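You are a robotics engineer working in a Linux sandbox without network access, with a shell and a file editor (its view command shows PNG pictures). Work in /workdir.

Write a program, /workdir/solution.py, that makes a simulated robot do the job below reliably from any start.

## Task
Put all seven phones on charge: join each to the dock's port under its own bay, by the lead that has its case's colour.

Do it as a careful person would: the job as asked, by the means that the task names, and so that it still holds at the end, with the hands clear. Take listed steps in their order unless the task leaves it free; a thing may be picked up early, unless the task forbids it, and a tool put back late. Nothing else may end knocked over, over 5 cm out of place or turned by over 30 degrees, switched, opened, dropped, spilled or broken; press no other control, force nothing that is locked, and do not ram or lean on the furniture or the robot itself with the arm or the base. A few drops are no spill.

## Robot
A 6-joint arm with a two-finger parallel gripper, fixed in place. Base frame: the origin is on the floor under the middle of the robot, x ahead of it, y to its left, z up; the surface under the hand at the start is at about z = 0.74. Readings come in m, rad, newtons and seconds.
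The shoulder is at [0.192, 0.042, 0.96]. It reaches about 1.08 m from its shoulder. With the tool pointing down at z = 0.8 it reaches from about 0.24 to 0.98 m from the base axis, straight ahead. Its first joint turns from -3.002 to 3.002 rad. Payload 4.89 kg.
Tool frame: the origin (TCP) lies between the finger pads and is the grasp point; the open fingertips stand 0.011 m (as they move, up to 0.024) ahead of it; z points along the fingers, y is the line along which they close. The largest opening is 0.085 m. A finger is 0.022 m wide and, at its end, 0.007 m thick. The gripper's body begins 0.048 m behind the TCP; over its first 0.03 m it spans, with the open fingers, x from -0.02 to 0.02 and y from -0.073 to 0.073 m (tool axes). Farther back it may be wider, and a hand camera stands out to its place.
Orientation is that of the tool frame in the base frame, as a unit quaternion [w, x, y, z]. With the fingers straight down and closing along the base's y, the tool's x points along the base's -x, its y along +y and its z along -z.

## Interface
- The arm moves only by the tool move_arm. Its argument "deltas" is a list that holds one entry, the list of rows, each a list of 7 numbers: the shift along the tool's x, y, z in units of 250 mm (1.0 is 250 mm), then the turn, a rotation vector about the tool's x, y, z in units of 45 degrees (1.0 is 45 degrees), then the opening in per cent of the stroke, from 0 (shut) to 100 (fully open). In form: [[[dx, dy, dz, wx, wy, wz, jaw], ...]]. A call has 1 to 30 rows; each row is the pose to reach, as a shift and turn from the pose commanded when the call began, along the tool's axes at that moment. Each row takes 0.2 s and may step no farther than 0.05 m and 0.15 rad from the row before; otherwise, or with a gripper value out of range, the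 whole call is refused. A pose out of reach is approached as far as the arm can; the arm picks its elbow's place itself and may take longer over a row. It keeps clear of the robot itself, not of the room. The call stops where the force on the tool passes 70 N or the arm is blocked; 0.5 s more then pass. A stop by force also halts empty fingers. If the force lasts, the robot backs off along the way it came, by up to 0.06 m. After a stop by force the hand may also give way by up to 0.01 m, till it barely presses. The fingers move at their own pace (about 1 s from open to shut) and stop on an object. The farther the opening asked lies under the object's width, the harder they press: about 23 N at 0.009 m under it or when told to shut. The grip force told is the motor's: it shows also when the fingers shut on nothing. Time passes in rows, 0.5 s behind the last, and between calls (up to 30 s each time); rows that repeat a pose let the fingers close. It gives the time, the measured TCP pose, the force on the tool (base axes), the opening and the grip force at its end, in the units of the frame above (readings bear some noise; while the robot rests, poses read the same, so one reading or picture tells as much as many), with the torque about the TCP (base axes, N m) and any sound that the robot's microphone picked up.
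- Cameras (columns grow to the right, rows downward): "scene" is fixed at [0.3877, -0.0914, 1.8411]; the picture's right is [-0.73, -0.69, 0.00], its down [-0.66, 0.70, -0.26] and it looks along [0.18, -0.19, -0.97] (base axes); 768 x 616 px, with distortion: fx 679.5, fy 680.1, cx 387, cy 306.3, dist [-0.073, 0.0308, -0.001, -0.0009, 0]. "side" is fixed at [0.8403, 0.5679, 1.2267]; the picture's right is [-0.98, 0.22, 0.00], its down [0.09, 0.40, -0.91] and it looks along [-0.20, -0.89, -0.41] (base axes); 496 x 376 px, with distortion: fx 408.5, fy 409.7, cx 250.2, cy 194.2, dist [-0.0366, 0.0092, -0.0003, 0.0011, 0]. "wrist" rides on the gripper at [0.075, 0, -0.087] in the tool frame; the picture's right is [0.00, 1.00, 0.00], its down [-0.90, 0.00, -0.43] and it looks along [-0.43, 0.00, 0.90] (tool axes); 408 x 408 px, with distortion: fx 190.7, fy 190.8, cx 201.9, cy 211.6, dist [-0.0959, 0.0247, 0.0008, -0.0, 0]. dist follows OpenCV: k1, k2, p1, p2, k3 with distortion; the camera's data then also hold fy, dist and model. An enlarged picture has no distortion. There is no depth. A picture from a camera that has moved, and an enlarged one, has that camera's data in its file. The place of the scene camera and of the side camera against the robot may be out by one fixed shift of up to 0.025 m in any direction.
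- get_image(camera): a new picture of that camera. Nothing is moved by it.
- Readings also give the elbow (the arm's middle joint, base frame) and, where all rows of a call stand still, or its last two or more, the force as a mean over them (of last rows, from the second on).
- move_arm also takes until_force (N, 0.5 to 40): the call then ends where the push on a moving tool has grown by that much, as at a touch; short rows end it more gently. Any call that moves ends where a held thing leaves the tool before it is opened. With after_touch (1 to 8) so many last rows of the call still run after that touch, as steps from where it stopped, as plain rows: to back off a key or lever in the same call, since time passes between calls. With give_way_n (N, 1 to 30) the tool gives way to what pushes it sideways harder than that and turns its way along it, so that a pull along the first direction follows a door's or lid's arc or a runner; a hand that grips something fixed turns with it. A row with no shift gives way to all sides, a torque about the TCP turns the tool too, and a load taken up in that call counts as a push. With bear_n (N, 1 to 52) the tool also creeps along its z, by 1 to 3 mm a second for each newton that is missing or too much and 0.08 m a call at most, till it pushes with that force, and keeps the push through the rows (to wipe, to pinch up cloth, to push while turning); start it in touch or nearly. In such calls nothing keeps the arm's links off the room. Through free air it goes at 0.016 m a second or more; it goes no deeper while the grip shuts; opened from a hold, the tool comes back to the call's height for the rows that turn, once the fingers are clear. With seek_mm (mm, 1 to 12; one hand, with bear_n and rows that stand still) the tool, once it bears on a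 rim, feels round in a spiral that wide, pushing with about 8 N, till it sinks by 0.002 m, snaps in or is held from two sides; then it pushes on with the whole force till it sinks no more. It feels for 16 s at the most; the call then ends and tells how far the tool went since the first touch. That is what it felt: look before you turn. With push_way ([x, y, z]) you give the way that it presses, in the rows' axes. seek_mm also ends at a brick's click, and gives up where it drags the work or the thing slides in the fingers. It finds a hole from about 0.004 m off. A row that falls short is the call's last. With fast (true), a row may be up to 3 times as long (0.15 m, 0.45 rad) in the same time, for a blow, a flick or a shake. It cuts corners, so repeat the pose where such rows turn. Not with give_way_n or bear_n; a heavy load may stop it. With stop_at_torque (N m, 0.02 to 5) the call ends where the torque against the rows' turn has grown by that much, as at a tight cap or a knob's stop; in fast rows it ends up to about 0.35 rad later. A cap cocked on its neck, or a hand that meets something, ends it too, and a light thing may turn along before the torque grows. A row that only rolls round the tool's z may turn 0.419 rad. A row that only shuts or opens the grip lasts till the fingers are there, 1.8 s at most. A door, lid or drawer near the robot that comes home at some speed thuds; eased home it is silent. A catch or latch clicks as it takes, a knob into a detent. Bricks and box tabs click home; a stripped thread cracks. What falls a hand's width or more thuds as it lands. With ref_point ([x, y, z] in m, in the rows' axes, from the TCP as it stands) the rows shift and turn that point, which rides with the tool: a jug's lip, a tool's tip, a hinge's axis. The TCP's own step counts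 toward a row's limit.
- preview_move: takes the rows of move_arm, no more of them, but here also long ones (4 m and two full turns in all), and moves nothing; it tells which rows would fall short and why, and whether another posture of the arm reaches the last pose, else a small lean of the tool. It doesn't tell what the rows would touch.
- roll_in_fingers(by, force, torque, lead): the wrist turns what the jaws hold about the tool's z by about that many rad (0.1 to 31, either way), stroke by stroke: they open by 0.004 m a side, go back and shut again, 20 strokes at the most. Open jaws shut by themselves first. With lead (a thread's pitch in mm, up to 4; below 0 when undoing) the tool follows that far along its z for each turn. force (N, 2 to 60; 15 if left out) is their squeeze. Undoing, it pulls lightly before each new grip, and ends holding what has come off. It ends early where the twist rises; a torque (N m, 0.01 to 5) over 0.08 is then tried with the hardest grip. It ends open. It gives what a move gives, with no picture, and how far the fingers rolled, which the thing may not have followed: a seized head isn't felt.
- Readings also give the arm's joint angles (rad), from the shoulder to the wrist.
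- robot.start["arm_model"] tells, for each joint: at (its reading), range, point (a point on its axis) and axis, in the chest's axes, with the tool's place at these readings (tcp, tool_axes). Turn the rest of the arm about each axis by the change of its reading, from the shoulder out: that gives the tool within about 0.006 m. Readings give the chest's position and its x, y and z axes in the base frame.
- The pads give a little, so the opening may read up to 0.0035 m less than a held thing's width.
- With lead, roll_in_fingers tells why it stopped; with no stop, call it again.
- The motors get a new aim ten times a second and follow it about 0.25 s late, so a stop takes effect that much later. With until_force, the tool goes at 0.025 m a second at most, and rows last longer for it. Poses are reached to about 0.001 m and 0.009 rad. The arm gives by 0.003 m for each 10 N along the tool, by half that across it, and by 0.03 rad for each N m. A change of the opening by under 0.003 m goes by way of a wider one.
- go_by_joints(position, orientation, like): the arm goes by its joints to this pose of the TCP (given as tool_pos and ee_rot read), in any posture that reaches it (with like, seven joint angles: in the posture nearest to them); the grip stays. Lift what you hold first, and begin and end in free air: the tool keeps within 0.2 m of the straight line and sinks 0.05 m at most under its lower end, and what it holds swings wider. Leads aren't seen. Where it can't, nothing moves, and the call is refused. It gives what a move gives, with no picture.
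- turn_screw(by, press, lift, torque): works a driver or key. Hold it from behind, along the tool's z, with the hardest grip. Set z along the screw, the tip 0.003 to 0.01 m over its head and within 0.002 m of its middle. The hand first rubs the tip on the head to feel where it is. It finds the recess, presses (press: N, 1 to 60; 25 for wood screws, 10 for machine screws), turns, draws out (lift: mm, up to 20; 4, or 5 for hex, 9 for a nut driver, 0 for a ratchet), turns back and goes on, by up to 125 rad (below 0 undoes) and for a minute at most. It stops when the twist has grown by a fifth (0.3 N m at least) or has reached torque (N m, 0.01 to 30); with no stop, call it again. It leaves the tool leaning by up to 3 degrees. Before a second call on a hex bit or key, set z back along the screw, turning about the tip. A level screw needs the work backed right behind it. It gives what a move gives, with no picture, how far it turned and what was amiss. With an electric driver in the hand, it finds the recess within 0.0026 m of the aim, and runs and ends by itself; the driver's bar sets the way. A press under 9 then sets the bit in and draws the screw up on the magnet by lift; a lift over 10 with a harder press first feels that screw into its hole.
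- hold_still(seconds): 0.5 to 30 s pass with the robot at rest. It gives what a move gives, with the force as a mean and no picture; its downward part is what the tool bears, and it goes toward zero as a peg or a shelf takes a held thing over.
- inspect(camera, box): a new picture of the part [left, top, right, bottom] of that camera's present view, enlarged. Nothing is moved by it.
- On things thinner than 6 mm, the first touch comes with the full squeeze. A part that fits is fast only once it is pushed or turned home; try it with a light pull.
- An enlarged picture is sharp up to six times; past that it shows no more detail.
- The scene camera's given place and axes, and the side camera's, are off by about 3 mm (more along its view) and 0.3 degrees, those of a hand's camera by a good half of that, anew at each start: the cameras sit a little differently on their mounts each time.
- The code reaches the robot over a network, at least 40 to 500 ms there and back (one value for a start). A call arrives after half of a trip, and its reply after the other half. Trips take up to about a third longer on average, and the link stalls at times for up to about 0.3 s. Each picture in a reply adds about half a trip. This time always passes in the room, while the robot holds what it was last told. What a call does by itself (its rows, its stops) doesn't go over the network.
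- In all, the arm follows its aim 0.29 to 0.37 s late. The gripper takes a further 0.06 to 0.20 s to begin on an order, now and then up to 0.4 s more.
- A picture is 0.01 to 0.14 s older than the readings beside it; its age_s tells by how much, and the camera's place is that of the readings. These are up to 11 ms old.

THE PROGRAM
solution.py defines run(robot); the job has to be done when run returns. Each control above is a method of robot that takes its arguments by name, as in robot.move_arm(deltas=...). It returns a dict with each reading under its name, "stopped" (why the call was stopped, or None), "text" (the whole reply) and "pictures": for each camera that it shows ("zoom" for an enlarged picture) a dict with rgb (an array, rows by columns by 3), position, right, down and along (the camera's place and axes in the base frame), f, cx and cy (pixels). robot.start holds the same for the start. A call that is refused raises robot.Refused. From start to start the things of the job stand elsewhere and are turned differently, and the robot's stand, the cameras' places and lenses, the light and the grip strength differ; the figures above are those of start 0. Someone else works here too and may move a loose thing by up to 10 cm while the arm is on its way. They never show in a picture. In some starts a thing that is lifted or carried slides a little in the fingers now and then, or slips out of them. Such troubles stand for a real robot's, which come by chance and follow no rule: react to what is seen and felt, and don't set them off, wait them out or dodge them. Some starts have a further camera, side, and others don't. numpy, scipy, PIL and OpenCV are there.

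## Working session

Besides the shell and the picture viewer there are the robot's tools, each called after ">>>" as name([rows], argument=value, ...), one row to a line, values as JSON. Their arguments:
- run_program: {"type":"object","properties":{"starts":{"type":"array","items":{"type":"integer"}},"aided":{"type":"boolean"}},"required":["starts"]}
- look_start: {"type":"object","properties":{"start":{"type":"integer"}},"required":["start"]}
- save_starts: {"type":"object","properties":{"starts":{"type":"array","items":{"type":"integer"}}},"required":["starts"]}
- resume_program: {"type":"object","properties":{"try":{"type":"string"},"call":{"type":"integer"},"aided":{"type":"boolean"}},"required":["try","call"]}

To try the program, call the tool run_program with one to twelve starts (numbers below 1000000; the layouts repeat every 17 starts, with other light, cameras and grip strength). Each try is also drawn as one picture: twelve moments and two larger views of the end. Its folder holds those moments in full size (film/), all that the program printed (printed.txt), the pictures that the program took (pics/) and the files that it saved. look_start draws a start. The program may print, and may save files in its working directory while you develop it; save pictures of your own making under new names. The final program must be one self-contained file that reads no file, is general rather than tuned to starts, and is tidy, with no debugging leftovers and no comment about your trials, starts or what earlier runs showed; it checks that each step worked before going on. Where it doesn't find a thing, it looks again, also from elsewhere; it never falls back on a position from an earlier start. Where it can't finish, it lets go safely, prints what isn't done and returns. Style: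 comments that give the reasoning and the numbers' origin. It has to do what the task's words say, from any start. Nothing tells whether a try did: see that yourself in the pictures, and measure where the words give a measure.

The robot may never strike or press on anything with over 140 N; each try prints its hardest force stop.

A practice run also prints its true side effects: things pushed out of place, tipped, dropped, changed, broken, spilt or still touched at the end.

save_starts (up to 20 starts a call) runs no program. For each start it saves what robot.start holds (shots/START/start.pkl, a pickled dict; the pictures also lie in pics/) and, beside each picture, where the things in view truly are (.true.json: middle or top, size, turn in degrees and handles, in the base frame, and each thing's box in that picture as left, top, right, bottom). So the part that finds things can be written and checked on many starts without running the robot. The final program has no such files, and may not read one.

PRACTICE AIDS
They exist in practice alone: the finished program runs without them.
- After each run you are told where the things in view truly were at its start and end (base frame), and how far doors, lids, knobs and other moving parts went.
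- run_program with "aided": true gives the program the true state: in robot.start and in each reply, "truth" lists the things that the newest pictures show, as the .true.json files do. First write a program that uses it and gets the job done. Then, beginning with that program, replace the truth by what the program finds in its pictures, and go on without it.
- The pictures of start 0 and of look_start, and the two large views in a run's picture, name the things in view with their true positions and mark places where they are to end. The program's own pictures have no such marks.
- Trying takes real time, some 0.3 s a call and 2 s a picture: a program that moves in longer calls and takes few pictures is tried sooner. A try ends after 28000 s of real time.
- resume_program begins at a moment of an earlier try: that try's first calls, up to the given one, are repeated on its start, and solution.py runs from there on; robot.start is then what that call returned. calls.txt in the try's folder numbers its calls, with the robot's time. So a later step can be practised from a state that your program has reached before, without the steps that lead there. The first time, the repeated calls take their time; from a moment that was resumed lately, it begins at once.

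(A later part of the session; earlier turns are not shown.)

```bash
cd /workdir && cat src/a_base.py src/b_arm.py
```

```text
"""Put seven phones on charge: wide plug into the dock's port, small plug into the phone."""
import cv2
import numpy as np
from scipy import ndimage
from scipy.optimize import least_squares, minimize
from scipy.spatial.distance import cdist
from scipy.spatial.transform import Rotation

UP = np.array([0.0, 0.0, 1.0])
np.set_printoptions(precision=2, suppress=True, linewidth=200)  #DBG
STATE = {'calls': 0}  #DBG
def note(*a):  #DBG
    with open('log.txt', 'a') as f: print('[%d]' % STATE['calls'], *a, file=f)  #DBG
TABLE_GUESS = 0.74      # given with the task; a touch measures it

# The dock, measured in enlarged pictures. Its frame has the origin on the table under the
# middle of the front face, x into the dock and y to the left of someone who faces it.
BAYS = 7
BAY_PITCH = 0.088
DOCK_HALF, DOCK_DEPTH, DOCK_HEIGHT = 0.312, 0.24, 0.067     # height with the phones
PHONE_HALF, PHONE_LENGTH, PHONE_RIM = 0.0395, 0.160, 0.006
PORT_AT = np.array([0.0, -0.030, 0.025])        # from the middle of its bay
SOCKET_AT = np.array([-0.002, 0.0, 0.060])


def bay_middle(bay):
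    return np.array([0.0, ((BAYS - 1) / 2 - bay) * BAY_PITCH, 0.0])


def heading(yaw):
    return np.array([np.cos(yaw), np.sin(yaw), 0.0])


def wrap(angle):
    return (angle + np.pi) % (2 * np.pi) - np.pi


def turn(vector):
    return Rotation.from_rotvec(vector).as_matrix()


def turn_between(a, b):
    """Rotation vector that takes the axes a to the axes b, in the frame they are given in."""
    return Rotation.from_matrix(b @ a.T).as_rotvec()


class Frame:
    """A place and three axes (the columns of R)."""

    def __init__(self, p, R):
        self.p, self.R = np.array(p, float), np.array(R, float)

    @classmethod
    def level(cls, p, yaw):
        return cls(p, turn(yaw * UP))

    @property
    def yaw(self):
        return np.arctan2(self.R[1, 0], self.R[0, 0])

    def out(self, points):
        return np.asarray(points, float) @ self.R.T + self.p

    def into(self, points):
        return (np.asarray(points, float) - self.p) @ self.R

    def __mul__(self, other):
        return Frame(self.out(other.p), self.R @ other.R)

    def inverse(self):
        return Frame(-self.p @ self.R, self.R.T)

    def shifted(self, by):
        return Frame(self.p + by, self.R)


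class View:
    """A picture with its camera. mount: shift and turn of the camera from its given place."""

    def __init__(self, picture, mount=np.zeros(6)):
        self.rgb = np.asarray(picture["rgb"], np.float32)
        axes = np.array([picture[k] for k in ("right", "down", "along")], float).T
        self.given = Frame(picture["position"], Rotation.from_matrix(axes).as_matrix())
        self.f = np.array([picture["f"], picture.get("fy", picture["f"])], float)
        self.centre = np.array([picture["cx"], picture["cy"]], float)
        self.dist = picture.get("dist")
        self.remount(mount)

    def remount(self, mount):
        self.camera = self.given * Frame(mount[:3], turn(mount[3:]))

    def project(self, points):
        q = self.camera.into(points)
        depth = np.maximum(q[..., 2], 1e-6)
        x, y = np.clip(q[..., 0] / depth, -3, 3), np.clip(q[..., 1] / depth, -3, 3)
        if self.dist is not None:
            k1, k2, p1, p2, k3 = self.dist
            r2 = x * x + y * y
            s = 1 + r2 * (k1 + r2 * (k2 + r2 * k3))
            x, y = (x * s + 2 * p1 * x * y + p2 * (r2 + 2 * x * x),
                    y * s + 2 * p2 * x * y + p1 * (r2 + 2 * y * y))
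        return np.stack([x, y], -1) * self.f + self.centre

    def sample(self, points, image=None):
        """Colours at a grid of points in the room, and which of the points are in view."""
        uv = self.project(points).astype(np.float32)
        rows, cols = self.rgb.shape[:2]
        seen = (uv >= 0).all(-1) & (uv[..., 0] <= cols - 1) & (uv[..., 1] <= rows - 1)
        return cv2.remap(self.rgb if image is None else image, uv[..., 0], uv[..., 1],
                         cv2.INTER_LINEAR, borderMode=cv2.BORDER_REPLICATE), seen


def span(low, high, step):
    return np.arange(low, high + step / 2, step)


def grid(xs, ys, z):
    """Points of a level grid; x runs along the rows' index and y along the columns'."""
    x, y = np.meshgrid(xs, ys, indexing="ij")
    return np.stack([x, y, np.full_like(x, z)], -1)


def blur(image, sigma):
    return cv2.GaussianBlur(image, (0, 0), sigma)


# ---------------------------------------------------------------- finding the dock

def dock_pattern(step):
    """The dock from above: bright rims round dark screens, a dark back, the table around."""
    xs, ys = span(-0.03, DOCK_DEPTH + 0.03, step), span(-DOCK_HALF - 0.03, DOCK_HALF + 0.03, step)
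    x, y = np.meshgrid(span(xs[0], xs[-1], step / 3), span(ys[0], ys[-1], step / 3), indexing="ij")
    pattern = np.where((x > -0.01) & (x < DOCK_DEPTH) & (abs(y) < DOCK_HALF), 0.2, 0.6)
    across = abs((y + BAY_PITCH / 2) % BAY_PITCH - BAY_PITCH / 2)
    inset = np.minimum(PHONE_HALF - across, PHONE_LENGTH / 2 - abs(x - SOCKET_AT[0] - PHONE_LENGTH / 2))
    inset[abs(y) > BAYS * BAY_PITCH / 2] = -1
    pattern[inset > 0] = 1.0
    pattern[inset > PHONE_RIM] = 0.0
    return blur(pattern.astype(np.float32), 3)[::3, ::3].copy(), np.array([xs[0], ys[0], 0.0])


def find_dock(view, around=None, hidden_below=None):
    """Best match of the dock's top in a picture: (correlation, the dock's frame).

    The picture is laid out on the plane of the phones' tops for each turn of the dock.
    """
    value = np.log(view.rgb.max(-1) + 8)
    value = np.clip(value - np.median(value), -1.2, 0.5)
    if hidden_below is not None:
        value[hidden_below:] = -0.6

    def search(step, middle, reach, yaws):
        pattern, corner = dock_pattern(step)
        xs = span(corner[0] - reach, DOCK_DEPTH + 0.03 + reach, step)
        ys = span(corner[1] - reach, -corner[1] + reach, step)
        points = grid(xs, ys, DOCK_HEIGHT)
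        best = (-1.0, Frame.level(middle, yaws[0]))
        for yaw in yaws:
            frame = Frame.level(middle, yaw)
            top, seen = view.sample(frame.out(points), value)
            top[~seen] = -0.3
            match = cv2.matchTemplate(blur(top, 0.8), pattern, cv2.TM_CCOEFF_NORMED)
            # the ports face the robot, with room for the leads between its stand and them
            match[middle @ heading(yaw) + xs[:len(match)] - corner[0] < 0.42] = -1
            i, j = np.unravel_index(match.argmax(), match.shape)
            if match[i, j] > best[0]:
                best = (float(match[i, j]), Frame.level(frame.out(np.array([xs[i], ys[j], 0.0]) - corner), yaw))
        return best

    if around is None:
        rough = search(0.008, TABLE_GUESS * UP, 1.0, np.radians(np.arange(-180, 180, 4)))[1]
    else:
        rough = search(0.006, around.p, 0.2, around.yaw + np.radians(span(-21, 21, 3)))[1]
    return search(0.003, rough.p, 0.03, rough.yaw + np.radians(span(-4, 4, 0.5)))


# ---------------------------------------------------------------- the arm

FINGER_TIP = 0.024      # the nearly shut fingers end this far ahead of the TCP
PAD_HALF = 0.011
FULL_OPENING = 0.085
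ROW_TIME = 0.2
CLEAR_ROWS = 235        # the gripper hides the wrist picture below this row
FINGERS_DOWN = np.diag([-1.0, 1.0, -1.0])
OUT_OF_REACH = "out of reach"


def hand_axes(yaw, tilt=0.0, roll=0.0):
    """Fingers down with their front edge toward yaw; tilt swings their tips ahead, roll to the left."""
    return turn(yaw * UP) @ turn([roll, -tilt, 0]) @ FINGERS_DOWN


def hand_angles(R):
    """The reverse of hand_axes."""
    x, y, z, w = Rotation.from_matrix(R @ FINGERS_DOWN).as_quat()
    yaw = wrap(2 * np.arctan2(z, w))
    swing = Rotation.from_matrix(turn(-yaw * UP) @ R @ FINGERS_DOWN).as_rotvec()
    return np.array([yaw, -swing[1], swing[0]])


def tip_height(tilt):
    """Height of the TCP when the fingertips touch the table."""
    return FINGER_TIP * np.cos(tilt) + PAD_HALF * np.sin(tilt)


def wrist_turn(place, yaw):
    """About how far from its middle the last joint stands; the arm's plane passes 0.13 m off its axis."""
    return wrap(yaw - np.arctan2(place[1], place[0]) + 0.25)


class Arm:
    """Moves to poses in the base frame, which move_arm wants as steps from its last aim."""

    def __init__(self, robot):
        self.robot, self.reply = robot, robot.start
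        self.aim = self.pose
        self.doubt = 0.0005 ** 2        # variance of our idea of the aim
        self.opening = FULL_OPENING
        self.heard = ""
        self.mount = np.zeros(6)
        self.lens = View(robot.start["pictures"]["wrist"])
        self.camera_on_hand = self.pose.inverse() * self.lens.given
        self.model = {k: np.array(v, float) for k, v in robot.start["arm_model"].items()}
        self.chest = Frame(robot.start["chest position"], np.array(robot.start["chest axes"]).T)

    @property
    def pose(self):
        w, x, y, z = self.reply["ee_rot"]
        return Frame(self.reply["tool_pos"], Rotation.from_quat([x, y, z, w]).as_matrix())

    @property
    def force(self):
        return np.array(self.reply.get("mean force", self.reply["ft_force"]), float)

    @property
    def gap(self):
        return self.reply["finger_gap"]

    def _forward(self, angles):
        m, frame = self.model, self.chest
        for point, axis, change in zip(m["point"], m["axis"], angles - m["at"]):
            R = turn(axis * change)
            frame = frame * Frame(point - R @ point, R)
        return frame * Frame(m["tcp"], m["tool_axes"].T)

    def reaches(self, pose):
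        """Whether the present posture gets there with some room left in every joint."""
        low, high = self.model["range"].T.copy()
        free = high > low
        low, high = low[free] + 0.06, high[free] - 0.06
        low[2] += 0.25      # a nearly straight elbow places the hand badly
        angles = np.array(self.reply["joint angles"], float)
        guess = angles[free]
        guess[0] += wrap(np.arctan2(pose.p[1], pose.p[0]) - np.arctan2(self.aim.p[1], self.aim.p[0]))
        guess[-1] = wrap(guess[0] - hand_angles(pose.R)[0])

        def miss(q):
            angles[free] = q
            got = self._forward(angles)
            return np.r_[got.p - pose.p, 0.3 * turn_between(got.R, pose.R)]

        fit = least_squares(miss, np.clip(guess, low + 0.01, high - 0.01), bounds=(low, high),
                            xtol=1e-4, ftol=1e-4, max_nfev=25)
        return np.linalg.norm(fit.fun) < 0.001

    @staticmethod
    def _angles(pose):
        """The hand's angles, with the yaw unwrapped so that no turn leads through the last joint's stop."""
        angles = hand_angles(pose.R)
        angles[0] = np.arctan2(pose.p[1], pose.p[0]) - 0.25 + wrist_turn(pose.p, angles[0])
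        return angles

    def _path(self, start, goal, speed):
        first, last = self._angles(start), self._angles(goal)
        # a row may turn 0.15 rad
        count = int(np.ceil(max(np.linalg.norm(goal.p - start.p) / (speed * ROW_TIME),
                                np.linalg.norm(last - first) / 0.125, 1e-3)))
        return [Frame(start.p + s * (goal.p - start.p), hand_axes(*(first + s * (last - first))))
                for s in np.arange(1, count) / count] + [goal]

    def move(self, *legs, opening=None, rest=0, **options):
        """Run along legs of (pose, speed in m/s). Returns why it was stopped, or None."""
        if opening is not None:
            self.opening = opening
        path = []
        for goal, speed in legs:
            path += self._path(path[-1] if path else self.aim, goal, speed)
        path += [path[-1] if path else self.aim] * (rest if path else max(rest, 1))
        self.heard = ""
        while path:
            # 30 rows to a call, and under half a turn, where a rotation vector would flip
            count = 1
            while count < min(30, len(path)) and np.linalg.norm(turn_between(self.aim.R, path[count].R)) < 2.8:
                count += 1
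            part, path = path[:count], path[count:]
            stopped = self._send(part, options)
            if stopped:
                return stopped
        return None

    def _send(self, path, options):
        start = self.aim
        rows = [[*(start.into(f.p) / 0.25), *(start.R.T @ turn_between(start.R, f.R) / (np.pi / 4)),
                 100 * self.opening / FULL_OPENING] for f in path]
        self.reply = self.robot.move_arm(deltas=[np.round(rows, 6).tolist()], **options)
        self.heard += str(self.reply.get("heard", ""))
        stopped, pose = self.reply["stopped"], self.pose
        if not stopped and OUT_OF_REACH in self.reply["text"]:
            stopped = OUT_OF_REACH
        STATE['calls'] += 1  #DBG
        if (stopped and 'as was asked' not in stopped) or self.heard not in ('', 'snap'): note('    >', stopped, '|', self.heard, '|', self.force, [l for l in self.reply['text'].split('\n') if OUT_OF_REACH in l])  #DBG
        points = np.array([start.p] + [f.p for f in path])
        steps = np.linalg.norm(np.diff(points, axis=0), axis=1)
        if stopped and "row's line" in stopped:
            # the aim stays on the path, as far along as the hand got
            shares = np.linspace(0, 1, 41)[:, None, None]
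            line = points[:-1] + shares * np.diff(points, axis=0)
            k, row = np.unravel_index(np.linalg.norm(line - pose.p, axis=-1).argmin(), line.shape[:2])
            self.aim = Frame(line[k, row], min(path, key=lambda f: np.linalg.norm(turn_between(f.R, pose.R))).R)
            self.doubt += 0.0005 ** 2
        elif stopped or "bear_n" in options or np.linalg.norm(pose.p - path[-1].p) > 0.015:
            self.aim, self.doubt = pose, 0.001 ** 2
        else:
            self.aim = path[-1]
            self.doubt += (0.001 * steps.sum()) ** 2
            if np.linalg.norm(self.force) < 2 and steps.sum() > 0.003:
                # The free hand scatters round the true aim: 0.4 mm after slow rows, 1.3 mm after
                # quick ones. Averaging these misses keeps our idea of the aim from drifting.
                scatter = 0.0004 if steps[steps > 0][-1] < 0.0025 else 0.0013
                gain = self.doubt / (self.doubt + scatter ** 2)
                self.doubt *= 1 - gain
                self.aim = Frame(self.aim.p + gain * (pose.p - self.aim.p),
                                 turn(0.05 * turn_between(self.aim.R, pose.R)) @ self.aim.R)
        return stopped

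    def go_by_joints(self, pose):
        """For where a straight line leaves the arm's reach. Returns why it failed, or None."""
        x, y, z, w = Rotation.from_matrix(pose.R).as_quat()
        STATE['calls'] += 1; note('    > by joints')  #DBG
        try:
            self.reply = self.robot.go_by_joints(position=pose.p.tolist(), orientation=[w, x, y, z],
                                                 like=list(self.reply["joint angles"]))
        except self.robot.Refused:
            return OUT_OF_REACH
        self.aim, self.doubt = self.pose, 0.001 ** 2
        return self.reply["stopped"]

    def look(self, points=None):
        """A wrist picture, enlarged to just take in these points if there are any."""
        STATE['calls'] += 1  #DBG
        if points is None:
            return View(self.robot.get_image(camera="wrist")["pictures"]["wrist"], self.mount)
        self.lens.camera = self.pose * self.camera_on_hand
        uv = self.lens.project(points).reshape(-1, 2)
        size = self.lens.rgb.shape[1]
        half = np.clip(np.ptp(uv, axis=0).max() / 2, size / 12, size / 2)       # sharp up to six times
        middle = np.clip((uv.min(0) + uv.max(0)) / 2, half, size - half)
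        box = [int(round(v)) for v in np.r_[middle - half, middle + half]]
        return View(self.robot.inspect(camera="wrist", box=box)["pictures"]["zoom"], self.mount)

    def nearest(self, pose):
        """This pose, moved toward or away from the base as far as it takes to reach it; or None."""
        outward = heading(np.arctan2(pose.p[1], pose.p[0]))
        way = outward if np.hypot(*pose.p[:2]) < 0.6 else -outward
        return next(filter(self.reaches, (pose.shifted(by * way) for by in span(0, 0.3, 0.015))), None)

    def viewpoint(self, place, yaw, tilt):
        """The pose that puts the camera at this place, or as near to it as the arm reaches."""
        R = hand_axes(yaw, tilt)
        return self.nearest(Frame(place - R @ self.camera_on_hand.p, R))
```

>>> run_program(starts=[17,1,9,10,6,2,3,5,7,8,11,12])

```text
start 17: the program ran to its end; ended at 25 s after 199 calls; force stops 0; side effects: none; picture: runs/016_start17/film.png
truly, at the start (base frame, m): green charging lead middle [0.671, -0.099, 0.742]; green wide plug middle [0.675, -0.202, 0.744], turned -166.0 degrees; green small plug middle [0.717, -0.191, 0.743], turned -166.0 degrees; orange charging lead middle [0.709, 0.063, 0.743]; orange wide plug middle [0.736, -0.037, 0.744], turned -152.0 degrees; orange small plug middle [0.776, -0.017, 0.743], turned -152.0 degrees; purple charging lead middle [0.73, -0.04, 0.742]; purple wide plug middle [0.79, -0.124, 0.744], turned -132.0 degrees; purple small plug middle [0.82, -0.092, 0.743], turned -132.0 degrees; white charging lead middle [0.467, -0.225, 0.743]; white wide plug middle [0.498, -0.324, 0.744], turned -150.0 degrees; white small plug middle [0.536, -0.301, 0.743], turned -150.0 degrees; red charging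 lead middle [0.502, -0.169, 0.743]; red wide plug middle [0.587, -0.228, 0.744], turned -113.0 degrees; red small plug middle [0.604, -0.187, 0.743], turned -113.0 degrees; blue charging lead middle [0.331, -0.397, 0.744]
truly, at the end (base frame, m): green charging lead middle [0.671, -0.099, 0.742]; green wide plug middle [0.675, -0.202, 0.744], turned -166.0 degrees; green small plug middle [0.717, -0.191, 0.743], turned -166.0 degrees; orange charging lead middle [0.709, 0.063, 0.743]; orange wide plug middle [0.736, -0.037, 0.744], turned -152.0 degrees; orange small plug middle [0.776, -0.017, 0.743], turned -152.0 degrees; purple charging lead middle [0.73, -0.04, 0.742]; purple wide plug middle [0.79, -0.124, 0.744], turned -132.0 degrees; purple small plug middle [0.82, -0.092, 0.743], turned -132.0 degrees; white charging lead middle [0.467, -0.225, 0.743]; white wide plug middle [0.498, -0.324, 0.744], turned -150.0 degrees; white small plug middle [0.536, -0.301, 0.743], turned -150.0 degrees; red charging lead middle [0.502, -0.169, 0.743]; red wide plug middle [0.587, -0.228, 0.744], turned -113.0 degrees; red small plug middle [0.604, -0.187, 0.743], turned -113.0 degrees; blue charging lead middle [0.331, -0.397, 0.744]

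start 1: the program ran to its end; ended at 874 s after 350 calls; force stops 0; side effects: none; picture: runs/016_start1/film.png
truly, at the start (base frame, m): green charging lead middle [0.498, -0.152, 0.742]; green wide plug middle [0.556, -0.237, 0.744], turned -133.0 degrees; green small plug middle [0.586, -0.205, 0.743], turned -133.0 degrees; orange charging lead middle [0.595, -0.017, 0.743]; orange wide plug middle [0.685, -0.068, 0.744], turned -107.0 degrees; orange small plug middle [0.699, -0.025, 0.743], turned -107.0 degrees; purple charging lead middle [0.593, -0.06, 0.743]; purple wide plug middle [0.615, -0.16, 0.744], turned -154.0 degrees; purple small plug middle [0.655, -0.142, 0.743], turned -154.0 degrees; white charging lead middle [0.338, -0.298, 0.742]; white wide plug middle [0.41, -0.373, 0.744], turned -124.0 degrees; white small plug middle [0.434, -0.336, 0.743], turned -124.0 degrees; red charging lead middle [0.434, -0.259, 0.742]; red wide plug middle [0.505, -0.334, 0.744], turned -124.0 degrees; red small plug middle [0.529, -0.298, 0.743], turned -124.0 degrees; blue charging lead middle [0.207, -0.428, 0.742]
truly, at the end (base frame, m): green charging lead middle [0.665, -0.095, 0.764]; green wide plug middle [0.721, -0.178, 0.764], turned -135.0 degrees; green small plug middle [0.741, -0.155, 0.799], turned -135.0 degrees; orange charging lead middle [0.602, -0.157, 0.765]; orange wide plug middle [0.659, -0.24, 0.764], turned -135.0 degrees; orange small plug middle [0.679, -0.218, 0.799], turned -135.0 degrees; purple charging lead middle [0.541, -0.218, 0.765]; purple wide plug middle [0.596, -0.302, 0.764], turned -135.0 degrees; purple small plug middle [0.616, -0.28, 0.799], turned -135.0 degrees; white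 charging lead middle [0.478, -0.282, 0.764]; white wide plug middle [0.534, -0.364, 0.764], turned -135.0 degrees; white small plug middle [0.554, -0.342, 0.799], turned -135.0 degrees; red charging lead middle [0.416, -0.344, 0.764]; red wide plug middle [0.472, -0.427, 0.764], turned -135.0 degrees; red small plug middle [0.492, -0.404, 0.799], turned -135.0 degrees; blue charging lead middle [0.354, -0.405, 0.764]
All seven phones are connected.
1243 50 {'calls': 350}

start 9: the program ran to its end; ended at 921 s after 369 calls; force stops 0; side effects: none; picture: runs/016_start9/film.png
truly, at the start (base frame, m): green charging lead middle [0.336, -0.389, 0.742]; green wide plug middle [0.41, -0.46, 0.744], turned -121.0 degrees; green small plug middle [0.433, -0.422, 0.743], turned -121.0 degrees; orange charging lead middle [0.696, -0.267, 0.742]; orange wide plug middle [0.717, -0.369, 0.744], turned -156.0 degrees; orange small plug middle [0.757, -0.351, 0.743], turned -156.0 degrees; purple charging lead middle [0.475, -0.369, 0.742]; purple wide plug middle [0.54, -0.449, 0.744], turned -128.0 degrees; purple small plug middle [0.567, -0.414, 0.743], turned -128.0 degrees; white charging lead middle [0.285, -0.491, 0.743]; white wide plug middle [0.305, -0.593, 0.744], turned -156.0 degrees; white small plug middle [0.344, -0.574, 0.743], turned -157.0 degrees; red charging lead middle [0.282, -0.46, 0.744]; red wide plug middle [0.362, -0.526, 0.744], turned -116.0 degrees; red small plug middle [0.382, -0.487, 0.743], turned -121.0 degrees; blue charging lead middle [0.09, -0.781, 0.742]
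truly, at the end (base frame, m): green charging lead middle [0.56, -0.342, 0.765]; green wide plug middle [0.615, -0.425, 0.764], turned -135.0 degrees; green small plug middle [0.635, -0.402, 0.799], turned -135.0 degrees; orange charging lead middle [0.498, -0.403, 0.765]; orange wide plug middle [0.553, -0.487, 0.765], turned -135.0 degrees; orange small plug middle [0.573, -0.465, 0.799], turned -135.0 degrees; purple charging lead middle [0.435, -0.466, 0.764]; purple wide plug middle [0.49, -0.55, 0.764], turned -135.0 degrees; purple small plug middle [0.511, -0.527, 0.799], turned -135.0 degrees; white charging lead middle [0.372, -0.529, 0.764]; white wide plug middle [0.429, -0.612, 0.764], turned -135.0 degrees; white small plug middle [0.448, -0.59, 0.799], turned -135.0 degrees; red charging lead middle [0.309, -0.592, 0.764]; red wide plug middle [0.366, -0.674, 0.764], turned -135.0 degrees; red small plug middle [0.386, -0.652, 0.799], turned -135.0 degrees; blue charging lead middle [0.249, -0.652, 0.765]
All seven phones are connected.
1320 56 {'calls': 369}

start 10: the program ran to its end; ended at 936 s after 375 calls; force stops 0; side effects: none; picture: runs/016_start10/film.png
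truly, at the start (base frame, m): green charging lead middle [0.618, -0.124, 0.742]; green wide plug middle [0.657, -0.22, 0.744], turned -146.0 degrees; green small plug middle [0.693, -0.195, 0.743], turned -146.0 degrees; orange charging lead middle [0.7, 0.002, 0.742]; orange wide plug middle [0.78, -0.063, 0.744], turned -117.0 degrees; orange small plug middle [0.8, -0.023, 0.743], turned -117.0 degrees; purple charging lead middle [0.741, -0.106, 0.742]; purple wide plug middle [0.833, -0.154, 0.744], turned -105.0 degrees; purple small plug middle [0.844, -0.111, 0.743], turned -105.0 degrees; white charging lead middle [0.475, -0.251, 0.743]; white wide plug middle [0.557, -0.314, 0.744], turned -115.0 degrees; white small plug middle [0.575, -0.274, 0.744], turned -116.0 degrees; red charging lead middle [0.55, -0.256, 0.742]; red wide plug middle [0.623, -0.329, 0.744], turned -122.0 degrees; red small plug middle [0.647, -0.292, 0.743], turned -122.0 degrees; blue charging lead middle [0.368, -0.408, 0.743]
truly, at the end (base frame, m): green charging lead middle [0.806, -0.095, 0.764]; green wide plug middle [0.862, -0.178, 0.764], turned -135.0 degrees; green small plug middle [0.883, -0.155, 0.799], turned -135.0 degrees; orange charging lead middle [0.744, -0.156, 0.764]; orange wide plug middle [0.8, -0.24, 0.764], turned -135.0 degrees; orange small plug middle [0.82, -0.217, 0.799], turned -135.0 degrees; purple charging lead middle [0.684, -0.217, 0.764]; purple wide plug middle [0.738, -0.302, 0.764], turned -135.0 degrees; purple small plug middle [0.758, -0.28, 0.799], turned -135.0 degrees; white charging lead middle [0.619, -0.282, 0.765]; white wide plug middle [0.676, -0.364, 0.764], turned -135.0 degrees; white small plug middle [0.696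, -0.342, 0.799], turned -135.0 degrees; red charging lead middle [0.557, -0.344, 0.765]; red wide plug middle [0.614, -0.427, 0.764], turned -135.0 degrees; red small plug middle [0.633, -0.404, 0.799], turned -135.0 degrees; blue charging lead middle [0.494, -0.407, 0.764]
All seven phones are connected.
1382 54 {'calls': 375}

start 6: the program ran to its end; ended at 1036 s after 362 calls; force stops 0; side effects: none; picture: runs/016_start6/film.png
truly, at the start (base frame, m): green charging lead middle [0.652, -0.14, 0.742]; green wide plug middle [0.68, -0.242, 0.744], turned -153.0 degrees; green small plug middle [0.716, -0.216, 0.743], turned -154.0 degrees; orange charging lead middle [0.731, -0.001, 0.742]; orange wide plug middle [0.809, -0.069, 0.744], turned -119.0 degrees; orange small plug middle [0.83, -0.03, 0.743], turned -119.0 degrees; purple charging lead middle [0.667, -0.06, 0.742]; purple wide plug middle [0.715, -0.147, 0.744], turned -138.0 degrees; purple small plug middle [0.746, -0.129, 0.743], turned -138.0 degrees; white charging lead middle [0.501, -0.212, 0.743]; white wide plug middle [0.543, -0.307, 0.745], turned -145.0 degrees; white small plug middle [0.578, -0.28, 0.743], turned -143.0 degrees; red charging lead middle [0.541, -0.301, 0.743]; red wide plug middle [0.615, -0.374, 0.744], turned -124.0 degrees; red small plug middle [0.637, -0.336, 0.743], turned -125.0 degrees; blue charging lead middle [0.299, -0.459, 0.742]
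truly, at the end (base frame, m): green charging lead middle [0.807, -0.095, 0.764]; green wide plug middle [0.862, -0.178, 0.764], turned -135.0 degrees; green small plug middle [0.883, -0.155, 0.799], turned -135.0 degrees; orange charging lead middle [0.745, -0.156, 0.765]; orange wide plug middle [0.8, -0.24, 0.764], turned -135.0 degrees; orange small plug middle [0.82, -0.217, 0.799], turned -135.0 degrees; purple charging lead middle [0.683, -0.218, 0.764]; purple wide plug middle [0.738, -0.302, 0.764], turned -135.0 degrees; purple small plug middle [0.758, -0.28, 0.799], turned -135.0 degrees; white charging lead middle [0.62, -0.282, 0.764]; white wide plug middle [0.676, -0.364, 0.764], turned -135.0 degrees; white small plug middle [0.696, -0.342, 0.799], turned -135.0 degrees; red charging lead middle [0.557, -0.344, 0.765]; red wide plug middle [0.613, -0.427, 0.764], turned -135.0 degrees; red small plug middle [0.633, -0.404, 0.799], turned -135.0 degrees; blue charging lead middle [0.496, -0.405, 0.764]
All seven phones are connected.
1428 52 {'calls': 362}

start 2: the program ran to its end; ended at 1022 s after 391 calls; force stops 0; side effects: none; picture: runs/016_start2/film.png
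truly, at the start (base frame, m): green charging lead middle [0.611, -0.112, 0.742]; green wide plug middle [0.632, -0.213, 0.744], turned -156.0 degrees; green small plug middle [0.672, -0.195, 0.743], turned -156.0 degrees; orange charging lead middle [0.77, -0.077, 0.742]; orange wide plug middle [0.865, -0.117, 0.744], turned -101.0 degrees; orange small plug middle [0.873, -0.074, 0.743], turned -101.0 degrees; purple charging lead middle [0.679, -0.166, 0.742]; purple wide plug middle [0.71, -0.261, 0.744], turned -105.0 degrees; purple small plug middle [0.721, -0.218, 0.743], turned -105.0 degrees; white charging lead middle [0.473, -0.289, 0.742]; white wide plug middle [0.564, -0.338, 0.744], turned -106.0 degrees; white small plug middle [0.576, -0.295, 0.743], turned -106.0 degrees; red charging lead middle [0.604, -0.248, 0.742]; red wide plug middle [0.63, -0.348, 0.744], turned -153.0 degrees; red small plug middle [0.669, -0.328, 0.743], turned -153.0 degrees; blue charging lead middle [0.374, -0.623, 0.742]
truly, at the end (base frame, m): green charging lead middle [0.806, -0.095, 0.764]; green wide plug middle [0.862, -0.178, 0.764], turned -135.0 degrees; green small plug middle [0.883, -0.155, 0.799], turned -135.0 degrees; orange charging lead middle [0.748, -0.153, 0.766]; orange wide plug middle [0.8, -0.24, 0.764], turned -135.0 degrees; orange small plug middle [0.82, -0.217, 0.799], turned -135.0 degrees; purple charging lead middle [0.739, -0.212, 0.767]; purple wide plug middle [0.738, -0.302, 0.764], turned -135.0 degrees; purple small plug middle [0.758, -0.28, 0.799], turned -135.0 degrees; white charging lead middle [0.62, -0.282, 0.764]; white wide plug middle [0.675, -0.365, 0.764], turned -135.0 degrees; white small plug middle [0.696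, -0.342, 0.799], turned -135.0 degrees; red charging lead middle [0.557, -0.344, 0.764]; red wide plug middle [0.613, -0.427, 0.764], turned -135.0 degrees; red small plug middle [0.633, -0.405, 0.799], turned -135.0 degrees; blue charging lead middle [0.494, -0.407, 0.765]
All seven phones are connected.
1467 53 {'calls': 391}

start 3: the program ran to its end; ended at 1653 s after 646 calls; force stops 0; side effects: none; picture: runs/016_start3/film.png
truly, at the start (base frame, m): green charging lead middle [0.487, -0.12, 0.742]; green wide plug middle [0.535, -0.215, 0.744], turned -144.0 degrees; green small plug middle [0.558, -0.187, 0.743], turned -147.0 degrees; orange charging lead middle [0.693, -0.014, 0.742]; orange wide plug middle [0.748, -0.101, 0.744], turned -136.0 degrees; orange small plug middle [0.779, -0.07, 0.743], turned -136.0 degrees; purple charging lead middle [0.577, -0.128, 0.742]; purple wide plug middle [0.628, -0.218, 0.744], turned -139.0 degrees; purple small plug middle [0.661, -0.189, 0.743], turned -139.0 degrees; white charging lead middle [0.366, -0.266, 0.742]; white wide plug middle [0.408, -0.361, 0.744], turned -144.0 degrees; white small plug middle [0.443, -0.334, 0.743], turned -144.0 degrees; red charging lead middle [0.458, -0.196, 0.742]; red wide plug middle [0.496, -0.29, 0.744], turned -148.0 degrees; red small plug middle [0.516, -0.279, 0.743], turned -154.0 degrees; blue charging lead middle [0.198, -0.514, 0.742]
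truly, at the end (base frame, m): green charging lead middle [0.587, -0.055, 0.742]; green wide plug middle [0.64, -0.144, 0.744], turned -129.0 degrees; green small plug middle [0.68, -0.102, 0.743], turned -137.0 degrees; orange charging lead middle [0.603, -0.156, 0.764]; orange wide plug middle [0.659, -0.24, 0.764], turned -135.0 degrees; orange small plug middle [0.679, -0.217, 0.799], turned -135.0 degrees; purple charging lead middle [0.541, -0.218, 0.765]; purple wide plug middle [0.597, -0.302, 0.764], turned -135.0 degrees; purple small plug middle [0.617, -0.279, 0.799], turned -135.0 degrees; white charging lead middle [0.478, -0.281, 0.764]; white wide plug middle [0.534, -0.364, 0.764], turned -135.0 degrees; white small plug middle [0.555, -0.342, 0.799], turned -135.0 degrees; red charging lead middle [0.416, -0.344, 0.764]; red wide plug middle [0.472, -0.426, 0.764], turned -135.0 degrees; red small plug middle [0.492, -0.404, 0.799], turned -135.0 degrees; blue charging lead middle [0.354, -0.405, 0.764]
Not done: phone 1 from the left isn't connected
2342 92 {'calls': 646}

start 5: the program ran to its end; ended at 963 s after 390 calls; force stops 0; side effects: none; picture: runs/016_start5/film.png
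truly, at the start (base frame, m): green charging lead middle [0.554, -0.104, 0.743]; green wide plug middle [0.565, -0.209, 0.744], turned -167.0 degrees; green small plug middle [0.592, -0.194, 0.744], turned -171.0 degrees; orange charging lead middle [0.811, -0.037, 0.742]; orange wide plug middle [0.88, -0.114, 0.744], turned -126.0 degrees; orange small plug middle [0.906, -0.078, 0.743], turned -126.0 degrees; purple charging lead middle [0.621, -0.139, 0.744]; purple wide plug middle [0.655, -0.236, 0.744], turned -151.0 degrees; purple small plug middle [0.693, -0.214, 0.743], turned -149.0 degrees; white charging lead middle [0.468, -0.295, 0.742]; white wide plug middle [0.497, -0.394, 0.744], turned -151.0 degrees; white small plug middle [0.536, -0.372, 0.743], turned -151.0 degrees; red charging lead middle [0.518, -0.213, 0.742]; red wide plug middle [0.578, -0.286, 0.744], turned -143.0 degrees; red small plug middle [0.613, -0.259, 0.743], turned -143.0 degrees; blue charging lead middle [0.317, -0.476, 0.742]
truly, at the end (base frame, m): green charging lead middle [0.736, -0.094, 0.764]; green wide plug middle [0.792, -0.177, 0.764], turned -135.0 degrees; green small plug middle [0.812, -0.155, 0.799], turned -135.0 degrees; orange charging lead middle [0.673, -0.156, 0.765]; orange wide plug middle [0.729, -0.24, 0.764], turned -135.0 degrees; orange small plug middle [0.75, -0.217, 0.799], turned -135.0 degrees; purple charging lead middle [0.61, -0.22, 0.765]; purple wide plug middle [0.667, -0.302, 0.764], turned -135.0 degrees; purple small plug middle [0.687, -0.28, 0.799], turned -135.0 degrees; white charging lead middle [0.55, -0.281, 0.763]; white wide plug middle [0.605, -0.364, 0.763], turned -135.0 degrees; white small plug middle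 [0.625, -0.341, 0.799], turned -135.0 degrees; red charging lead middle [0.472, -0.366, 0.764]; red wide plug middle [0.543, -0.427, 0.764], turned -135.0 degrees; red small plug middle [0.563, -0.404, 0.799], turned -135.0 degrees; blue charging lead middle [0.425, -0.405, 0.764]
All seven phones are connected.
1410 57 {'calls': 390}

start 7: the program ran to its end; ended at 957 s after 345 calls; force stops 0; side effects: none; picture: runs/016_start7/film.png
truly, at the start (base frame, m): green charging lead middle [0.689, -0.186, 0.742]; green wide plug middle [0.749, -0.27, 0.744], turned -132.0 degrees; green small plug middle [0.779, -0.237, 0.743], turned -132.0 degrees; orange charging lead middle [0.821, -0.058, 0.743]; orange wide plug middle [0.911, -0.11, 0.744], turned -107.0 degrees; orange small plug middle [0.923, -0.067, 0.743], turned -110.0 degrees; purple charging lead middle [0.774, -0.048, 0.744]; purple wide plug middle [0.785, -0.15, 0.744], turned -161.0 degrees; purple small plug middle [0.826, -0.138, 0.744], turned -161.0 degrees; white charging lead middle [0.574, -0.336, 0.742]; white wide plug middle [0.622, -0.429, 0.744], turned -139.0 degrees; white small plug middle [0.655, -0.399, 0.743], turned -139.0 degrees; red charging lead middle [0.571, -0.233, 0.742]; red wide plug middle [0.624, -0.322, 0.744], turned -137.0 degrees; red small plug middle [0.656, -0.291, 0.743], turned -137.0 degrees; blue charging lead middle [0.424, -0.489, 0.742]
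truly, at the end (base frame, m): green charging lead middle [0.842, -0.13, 0.765]; green wide plug middle [0.898, -0.213, 0.764], turned -135.0 degrees; green small plug middle [0.918, -0.19, 0.799], turned -135.0 degrees; orange charging lead middle [0.779, -0.192, 0.765]; orange wide plug middle [0.836, -0.275, 0.764], turned -135.0 degrees; orange small plug middle [0.855, -0.253, 0.799], turned -135.0 degrees; purple charging lead middle [0.718, -0.253, 0.764]; purple wide plug middle [0.773, -0.337, 0.764], turned -135.0 degrees; purple small plug middle [0.793, -0.315, 0.799], turned -135.0 degrees; white charging lead middle [0.655, -0.317, 0.764]; white wide plug middle [0.711, -0.4, 0.764], turned -135.0 degrees; white small plug middle [0.731, -0.377, 0.799], turned -135.0 degrees; red charging lead middle [0.593, -0.379, 0.764]; red wide plug middle [0.649, -0.462, 0.764], turned -135.0 degrees; red small plug middle [0.669, -0.439, 0.799], turned -135.0 degrees; blue charging lead middle [0.532, -0.44, 0.765]
All seven phones are connected.
1299 52 {'calls': 345}

start 8: the program ran to its end; ended at 1697 s after 643 calls; force stops 0; side effects: none; picture: runs/016_start8/film.png
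truly, at the start (base frame, m): green charging lead middle [0.685, -0.202, 0.742]; green wide plug middle [0.757, -0.275, 0.744], turned -123.0 degrees; green small plug middle [0.781, -0.239, 0.743], turned -123.0 degrees; orange charging lead middle [0.927, -0.097, 0.742]; orange wide plug middle [1.015, -0.152, 0.744], turned -110.0 degrees; orange small plug middle [1.03, -0.111, 0.743], turned -110.0 degrees; purple charging lead middle [0.749, -0.093, 0.742]; purple wide plug middle [0.802, -0.182, 0.744], turned -137.0 degrees; purple small plug middle [0.834, -0.152, 0.743], turned -137.0 degrees; white charging lead middle [0.517, -0.29, 0.742]; white wide plug middle [0.588, -0.364, 0.744], turned -124.0 degrees; white small plug middle [0.613, -0.328, 0.743], turned -124.0 degrees; red charging lead middle [0.617, -0.293, 0.742]; red wide plug middle [0.68, -0.377, 0.744], turned -125.0 degrees; red small plug middle [0.706, -0.341, 0.743], turned -125.0 degrees; blue charging lead middle [0.392, -0.499, 0.742]
truly, at the end (base frame, m): green charging lead middle [0.842, -0.129, 0.764]; green wide plug middle [0.898, -0.213, 0.764], turned -135.0 degrees; green small plug middle [0.919, -0.189, 0.799], turned -135.0 degrees; orange charging lead middle [0.78, -0.191, 0.765]; orange wide plug middle [0.836, -0.275, 0.764], turned -135.0 degrees; orange small plug middle [0.856, -0.252, 0.799], turned -135.0 degrees; purple charging lead middle [0.719, -0.253, 0.764]; purple wide plug middle [0.774, -0.337, 0.764], turned -135.0 degrees; purple small plug middle [0.794, -0.314, 0.799], turned -135.0 degrees; white charging lead middle [0.535, -0.183, 0.745]; white wide plug middle [0.488, -0.271, 0.745], turned -154.0 degrees; white small plug middle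 [0.612, -0.277, 0.744], turned -180.0 degrees; red charging lead middle [0.601, -0.372, 0.764]; red wide plug middle [0.649, -0.462, 0.764], turned -135.0 degrees; red small plug middle [0.67, -0.439, 0.799], turned -136.0 degrees; blue charging lead middle [0.531, -0.44, 0.765]
Not done: phone 4 from the left isn't connected
2336 84 {'calls': 643}

start 11: the program ran to its end; ended at 1082 s after 376 calls; force stops 0; side effects: none; picture: runs/016_start11/film.png
truly, at the start (base frame, m): green charging lead middle [0.591, -0.196, 0.742]; green wide plug middle [0.647, -0.279, 0.744], turned -127.0 degrees; green small plug middle [0.684, -0.248, 0.743], turned -133.0 degrees; orange charging lead middle [0.674, -0.077, 0.742]; orange wide plug middle [0.768, -0.12, 0.744], turned -105.0 degrees; orange small plug middle [0.777, -0.077, 0.743], turned -103.0 degrees; purple charging lead middle [0.595, -0.088, 0.743]; purple wide plug middle [0.672, -0.158, 0.744], turned -123.0 degrees; purple small plug middle [0.685, -0.13, 0.744], turned -128.0 degrees; white charging lead middle [0.439, -0.318, 0.743]; white wide plug middle [0.506, -0.395, 0.744], turned -127.0 degrees; white small plug middle [0.534, -0.361, 0.743], turned -127.0 degrees; red charging lead middle [0.52, -0.175, 0.743]; red wide plug middle [0.55, -0.275, 0.744], turned -154.0 degrees; red small plug middle [0.586, -0.253, 0.744], turned -150.0 degrees; blue charging lead middle [0.251, -0.401, 0.742]
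truly, at the end (base frame, m): green charging lead middle [0.736, -0.095, 0.764]; green wide plug middle [0.792, -0.178, 0.764], turned -135.0 degrees; green small plug middle [0.812, -0.155, 0.799], turned -135.0 degrees; orange charging lead middle [0.674, -0.156, 0.765]; orange wide plug middle [0.729, -0.24, 0.764], turned -135.0 degrees; orange small plug middle [0.749, -0.218, 0.799], turned -135.0 degrees; purple charging lead middle [0.611, -0.219, 0.765]; purple wide plug middle [0.667, -0.302, 0.764], turned -135.0 degrees; purple small plug middle [0.687, -0.28, 0.799], turned -135.0 degrees; white charging lead middle [0.549, -0.282, 0.764]; white wide plug middle [0.605, -0.365, 0.764], turned -135.0 degrees; white small plug middle [0.625, -0.342, 0.799], turned -135.0 degrees; red charging lead middle [0.486, -0.344, 0.765]; red wide plug middle [0.543, -0.427, 0.764], turned -135.0 degrees; red small plug middle [0.563, -0.405, 0.799], turned -135.0 degrees; blue charging lead middle [0.425, -0.405, 0.765]
All seven phones are connected.
1492 55 {'calls': 376}

start 12: the program ran to its end; ended at 887 s after 347 calls; force stops 0; side effects: none; picture: runs/016_start12/film.png
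truly, at the start (base frame, m): green charging lead middle [0.484, -0.24, 0.742]; green wide plug middle [0.552, -0.318, 0.744], turned -126.0 degrees; green small plug middle [0.578, -0.282, 0.743], turned -126.0 degrees; orange charging lead middle [0.613, -0.135, 0.742]; orange wide plug middle [0.699, -0.192, 0.744], turned -111.0 degrees; orange small plug middle [0.715, -0.151, 0.743], turned -111.0 degrees; purple charging lead middle [0.605, -0.242, 0.742]; purple wide plug middle [0.686, -0.307, 0.744], turned -117.0 degrees; purple small plug middle [0.705, -0.268, 0.743], turned -117.0 degrees; white charging lead middle [0.351, -0.422, 0.742]; white wide plug middle [0.445, -0.464, 0.744], turned -102.0 degrees; white small plug middle [0.454, -0.421, 0.743], turned -102.0 degrees; red charging lead middle [0.444, -0.342, 0.742]; red wide plug middle [0.521, -0.412, 0.744], turned -120.0 degrees; red small plug middle [0.542, -0.373, 0.743], turned -120.0 degrees; blue charging lead middle [0.249, -0.568, 0.742]
truly, at the end (base frame, m): green charging lead middle [0.699, -0.201, 0.764]; green wide plug middle [0.756, -0.284, 0.764], turned -135.0 degrees; green small plug middle [0.776, -0.261, 0.799], turned -135.0 degrees; orange charging lead middle [0.638, -0.262, 0.765]; orange wide plug middle [0.694, -0.346, 0.764], turned -135.0 degrees; orange small plug middle [0.714, -0.324, 0.799], turned -135.0 degrees; purple charging lead middle [0.576, -0.325, 0.765]; purple wide plug middle [0.632, -0.408, 0.764], turned -135.0 degrees; purple small plug middle [0.652, -0.386, 0.799], turned -135.0 degrees; white charging lead middle [0.513, -0.388, 0.764]; white wide plug middle [0.57, -0.471, 0.764], turned -135.0 degrees; white small plug middle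 [0.59, -0.448, 0.799], turned -135.0 degrees; red charging lead middle [0.451, -0.45, 0.764]; red wide plug middle [0.507, -0.533, 0.764], turned -135.0 degrees; red small plug middle [0.527, -0.51, 0.799], turned -135.0 degrees; blue charging lead middle [0.389, -0.511, 0.764]
All seven phones are connected.
1251 50 {'calls': 347}
```

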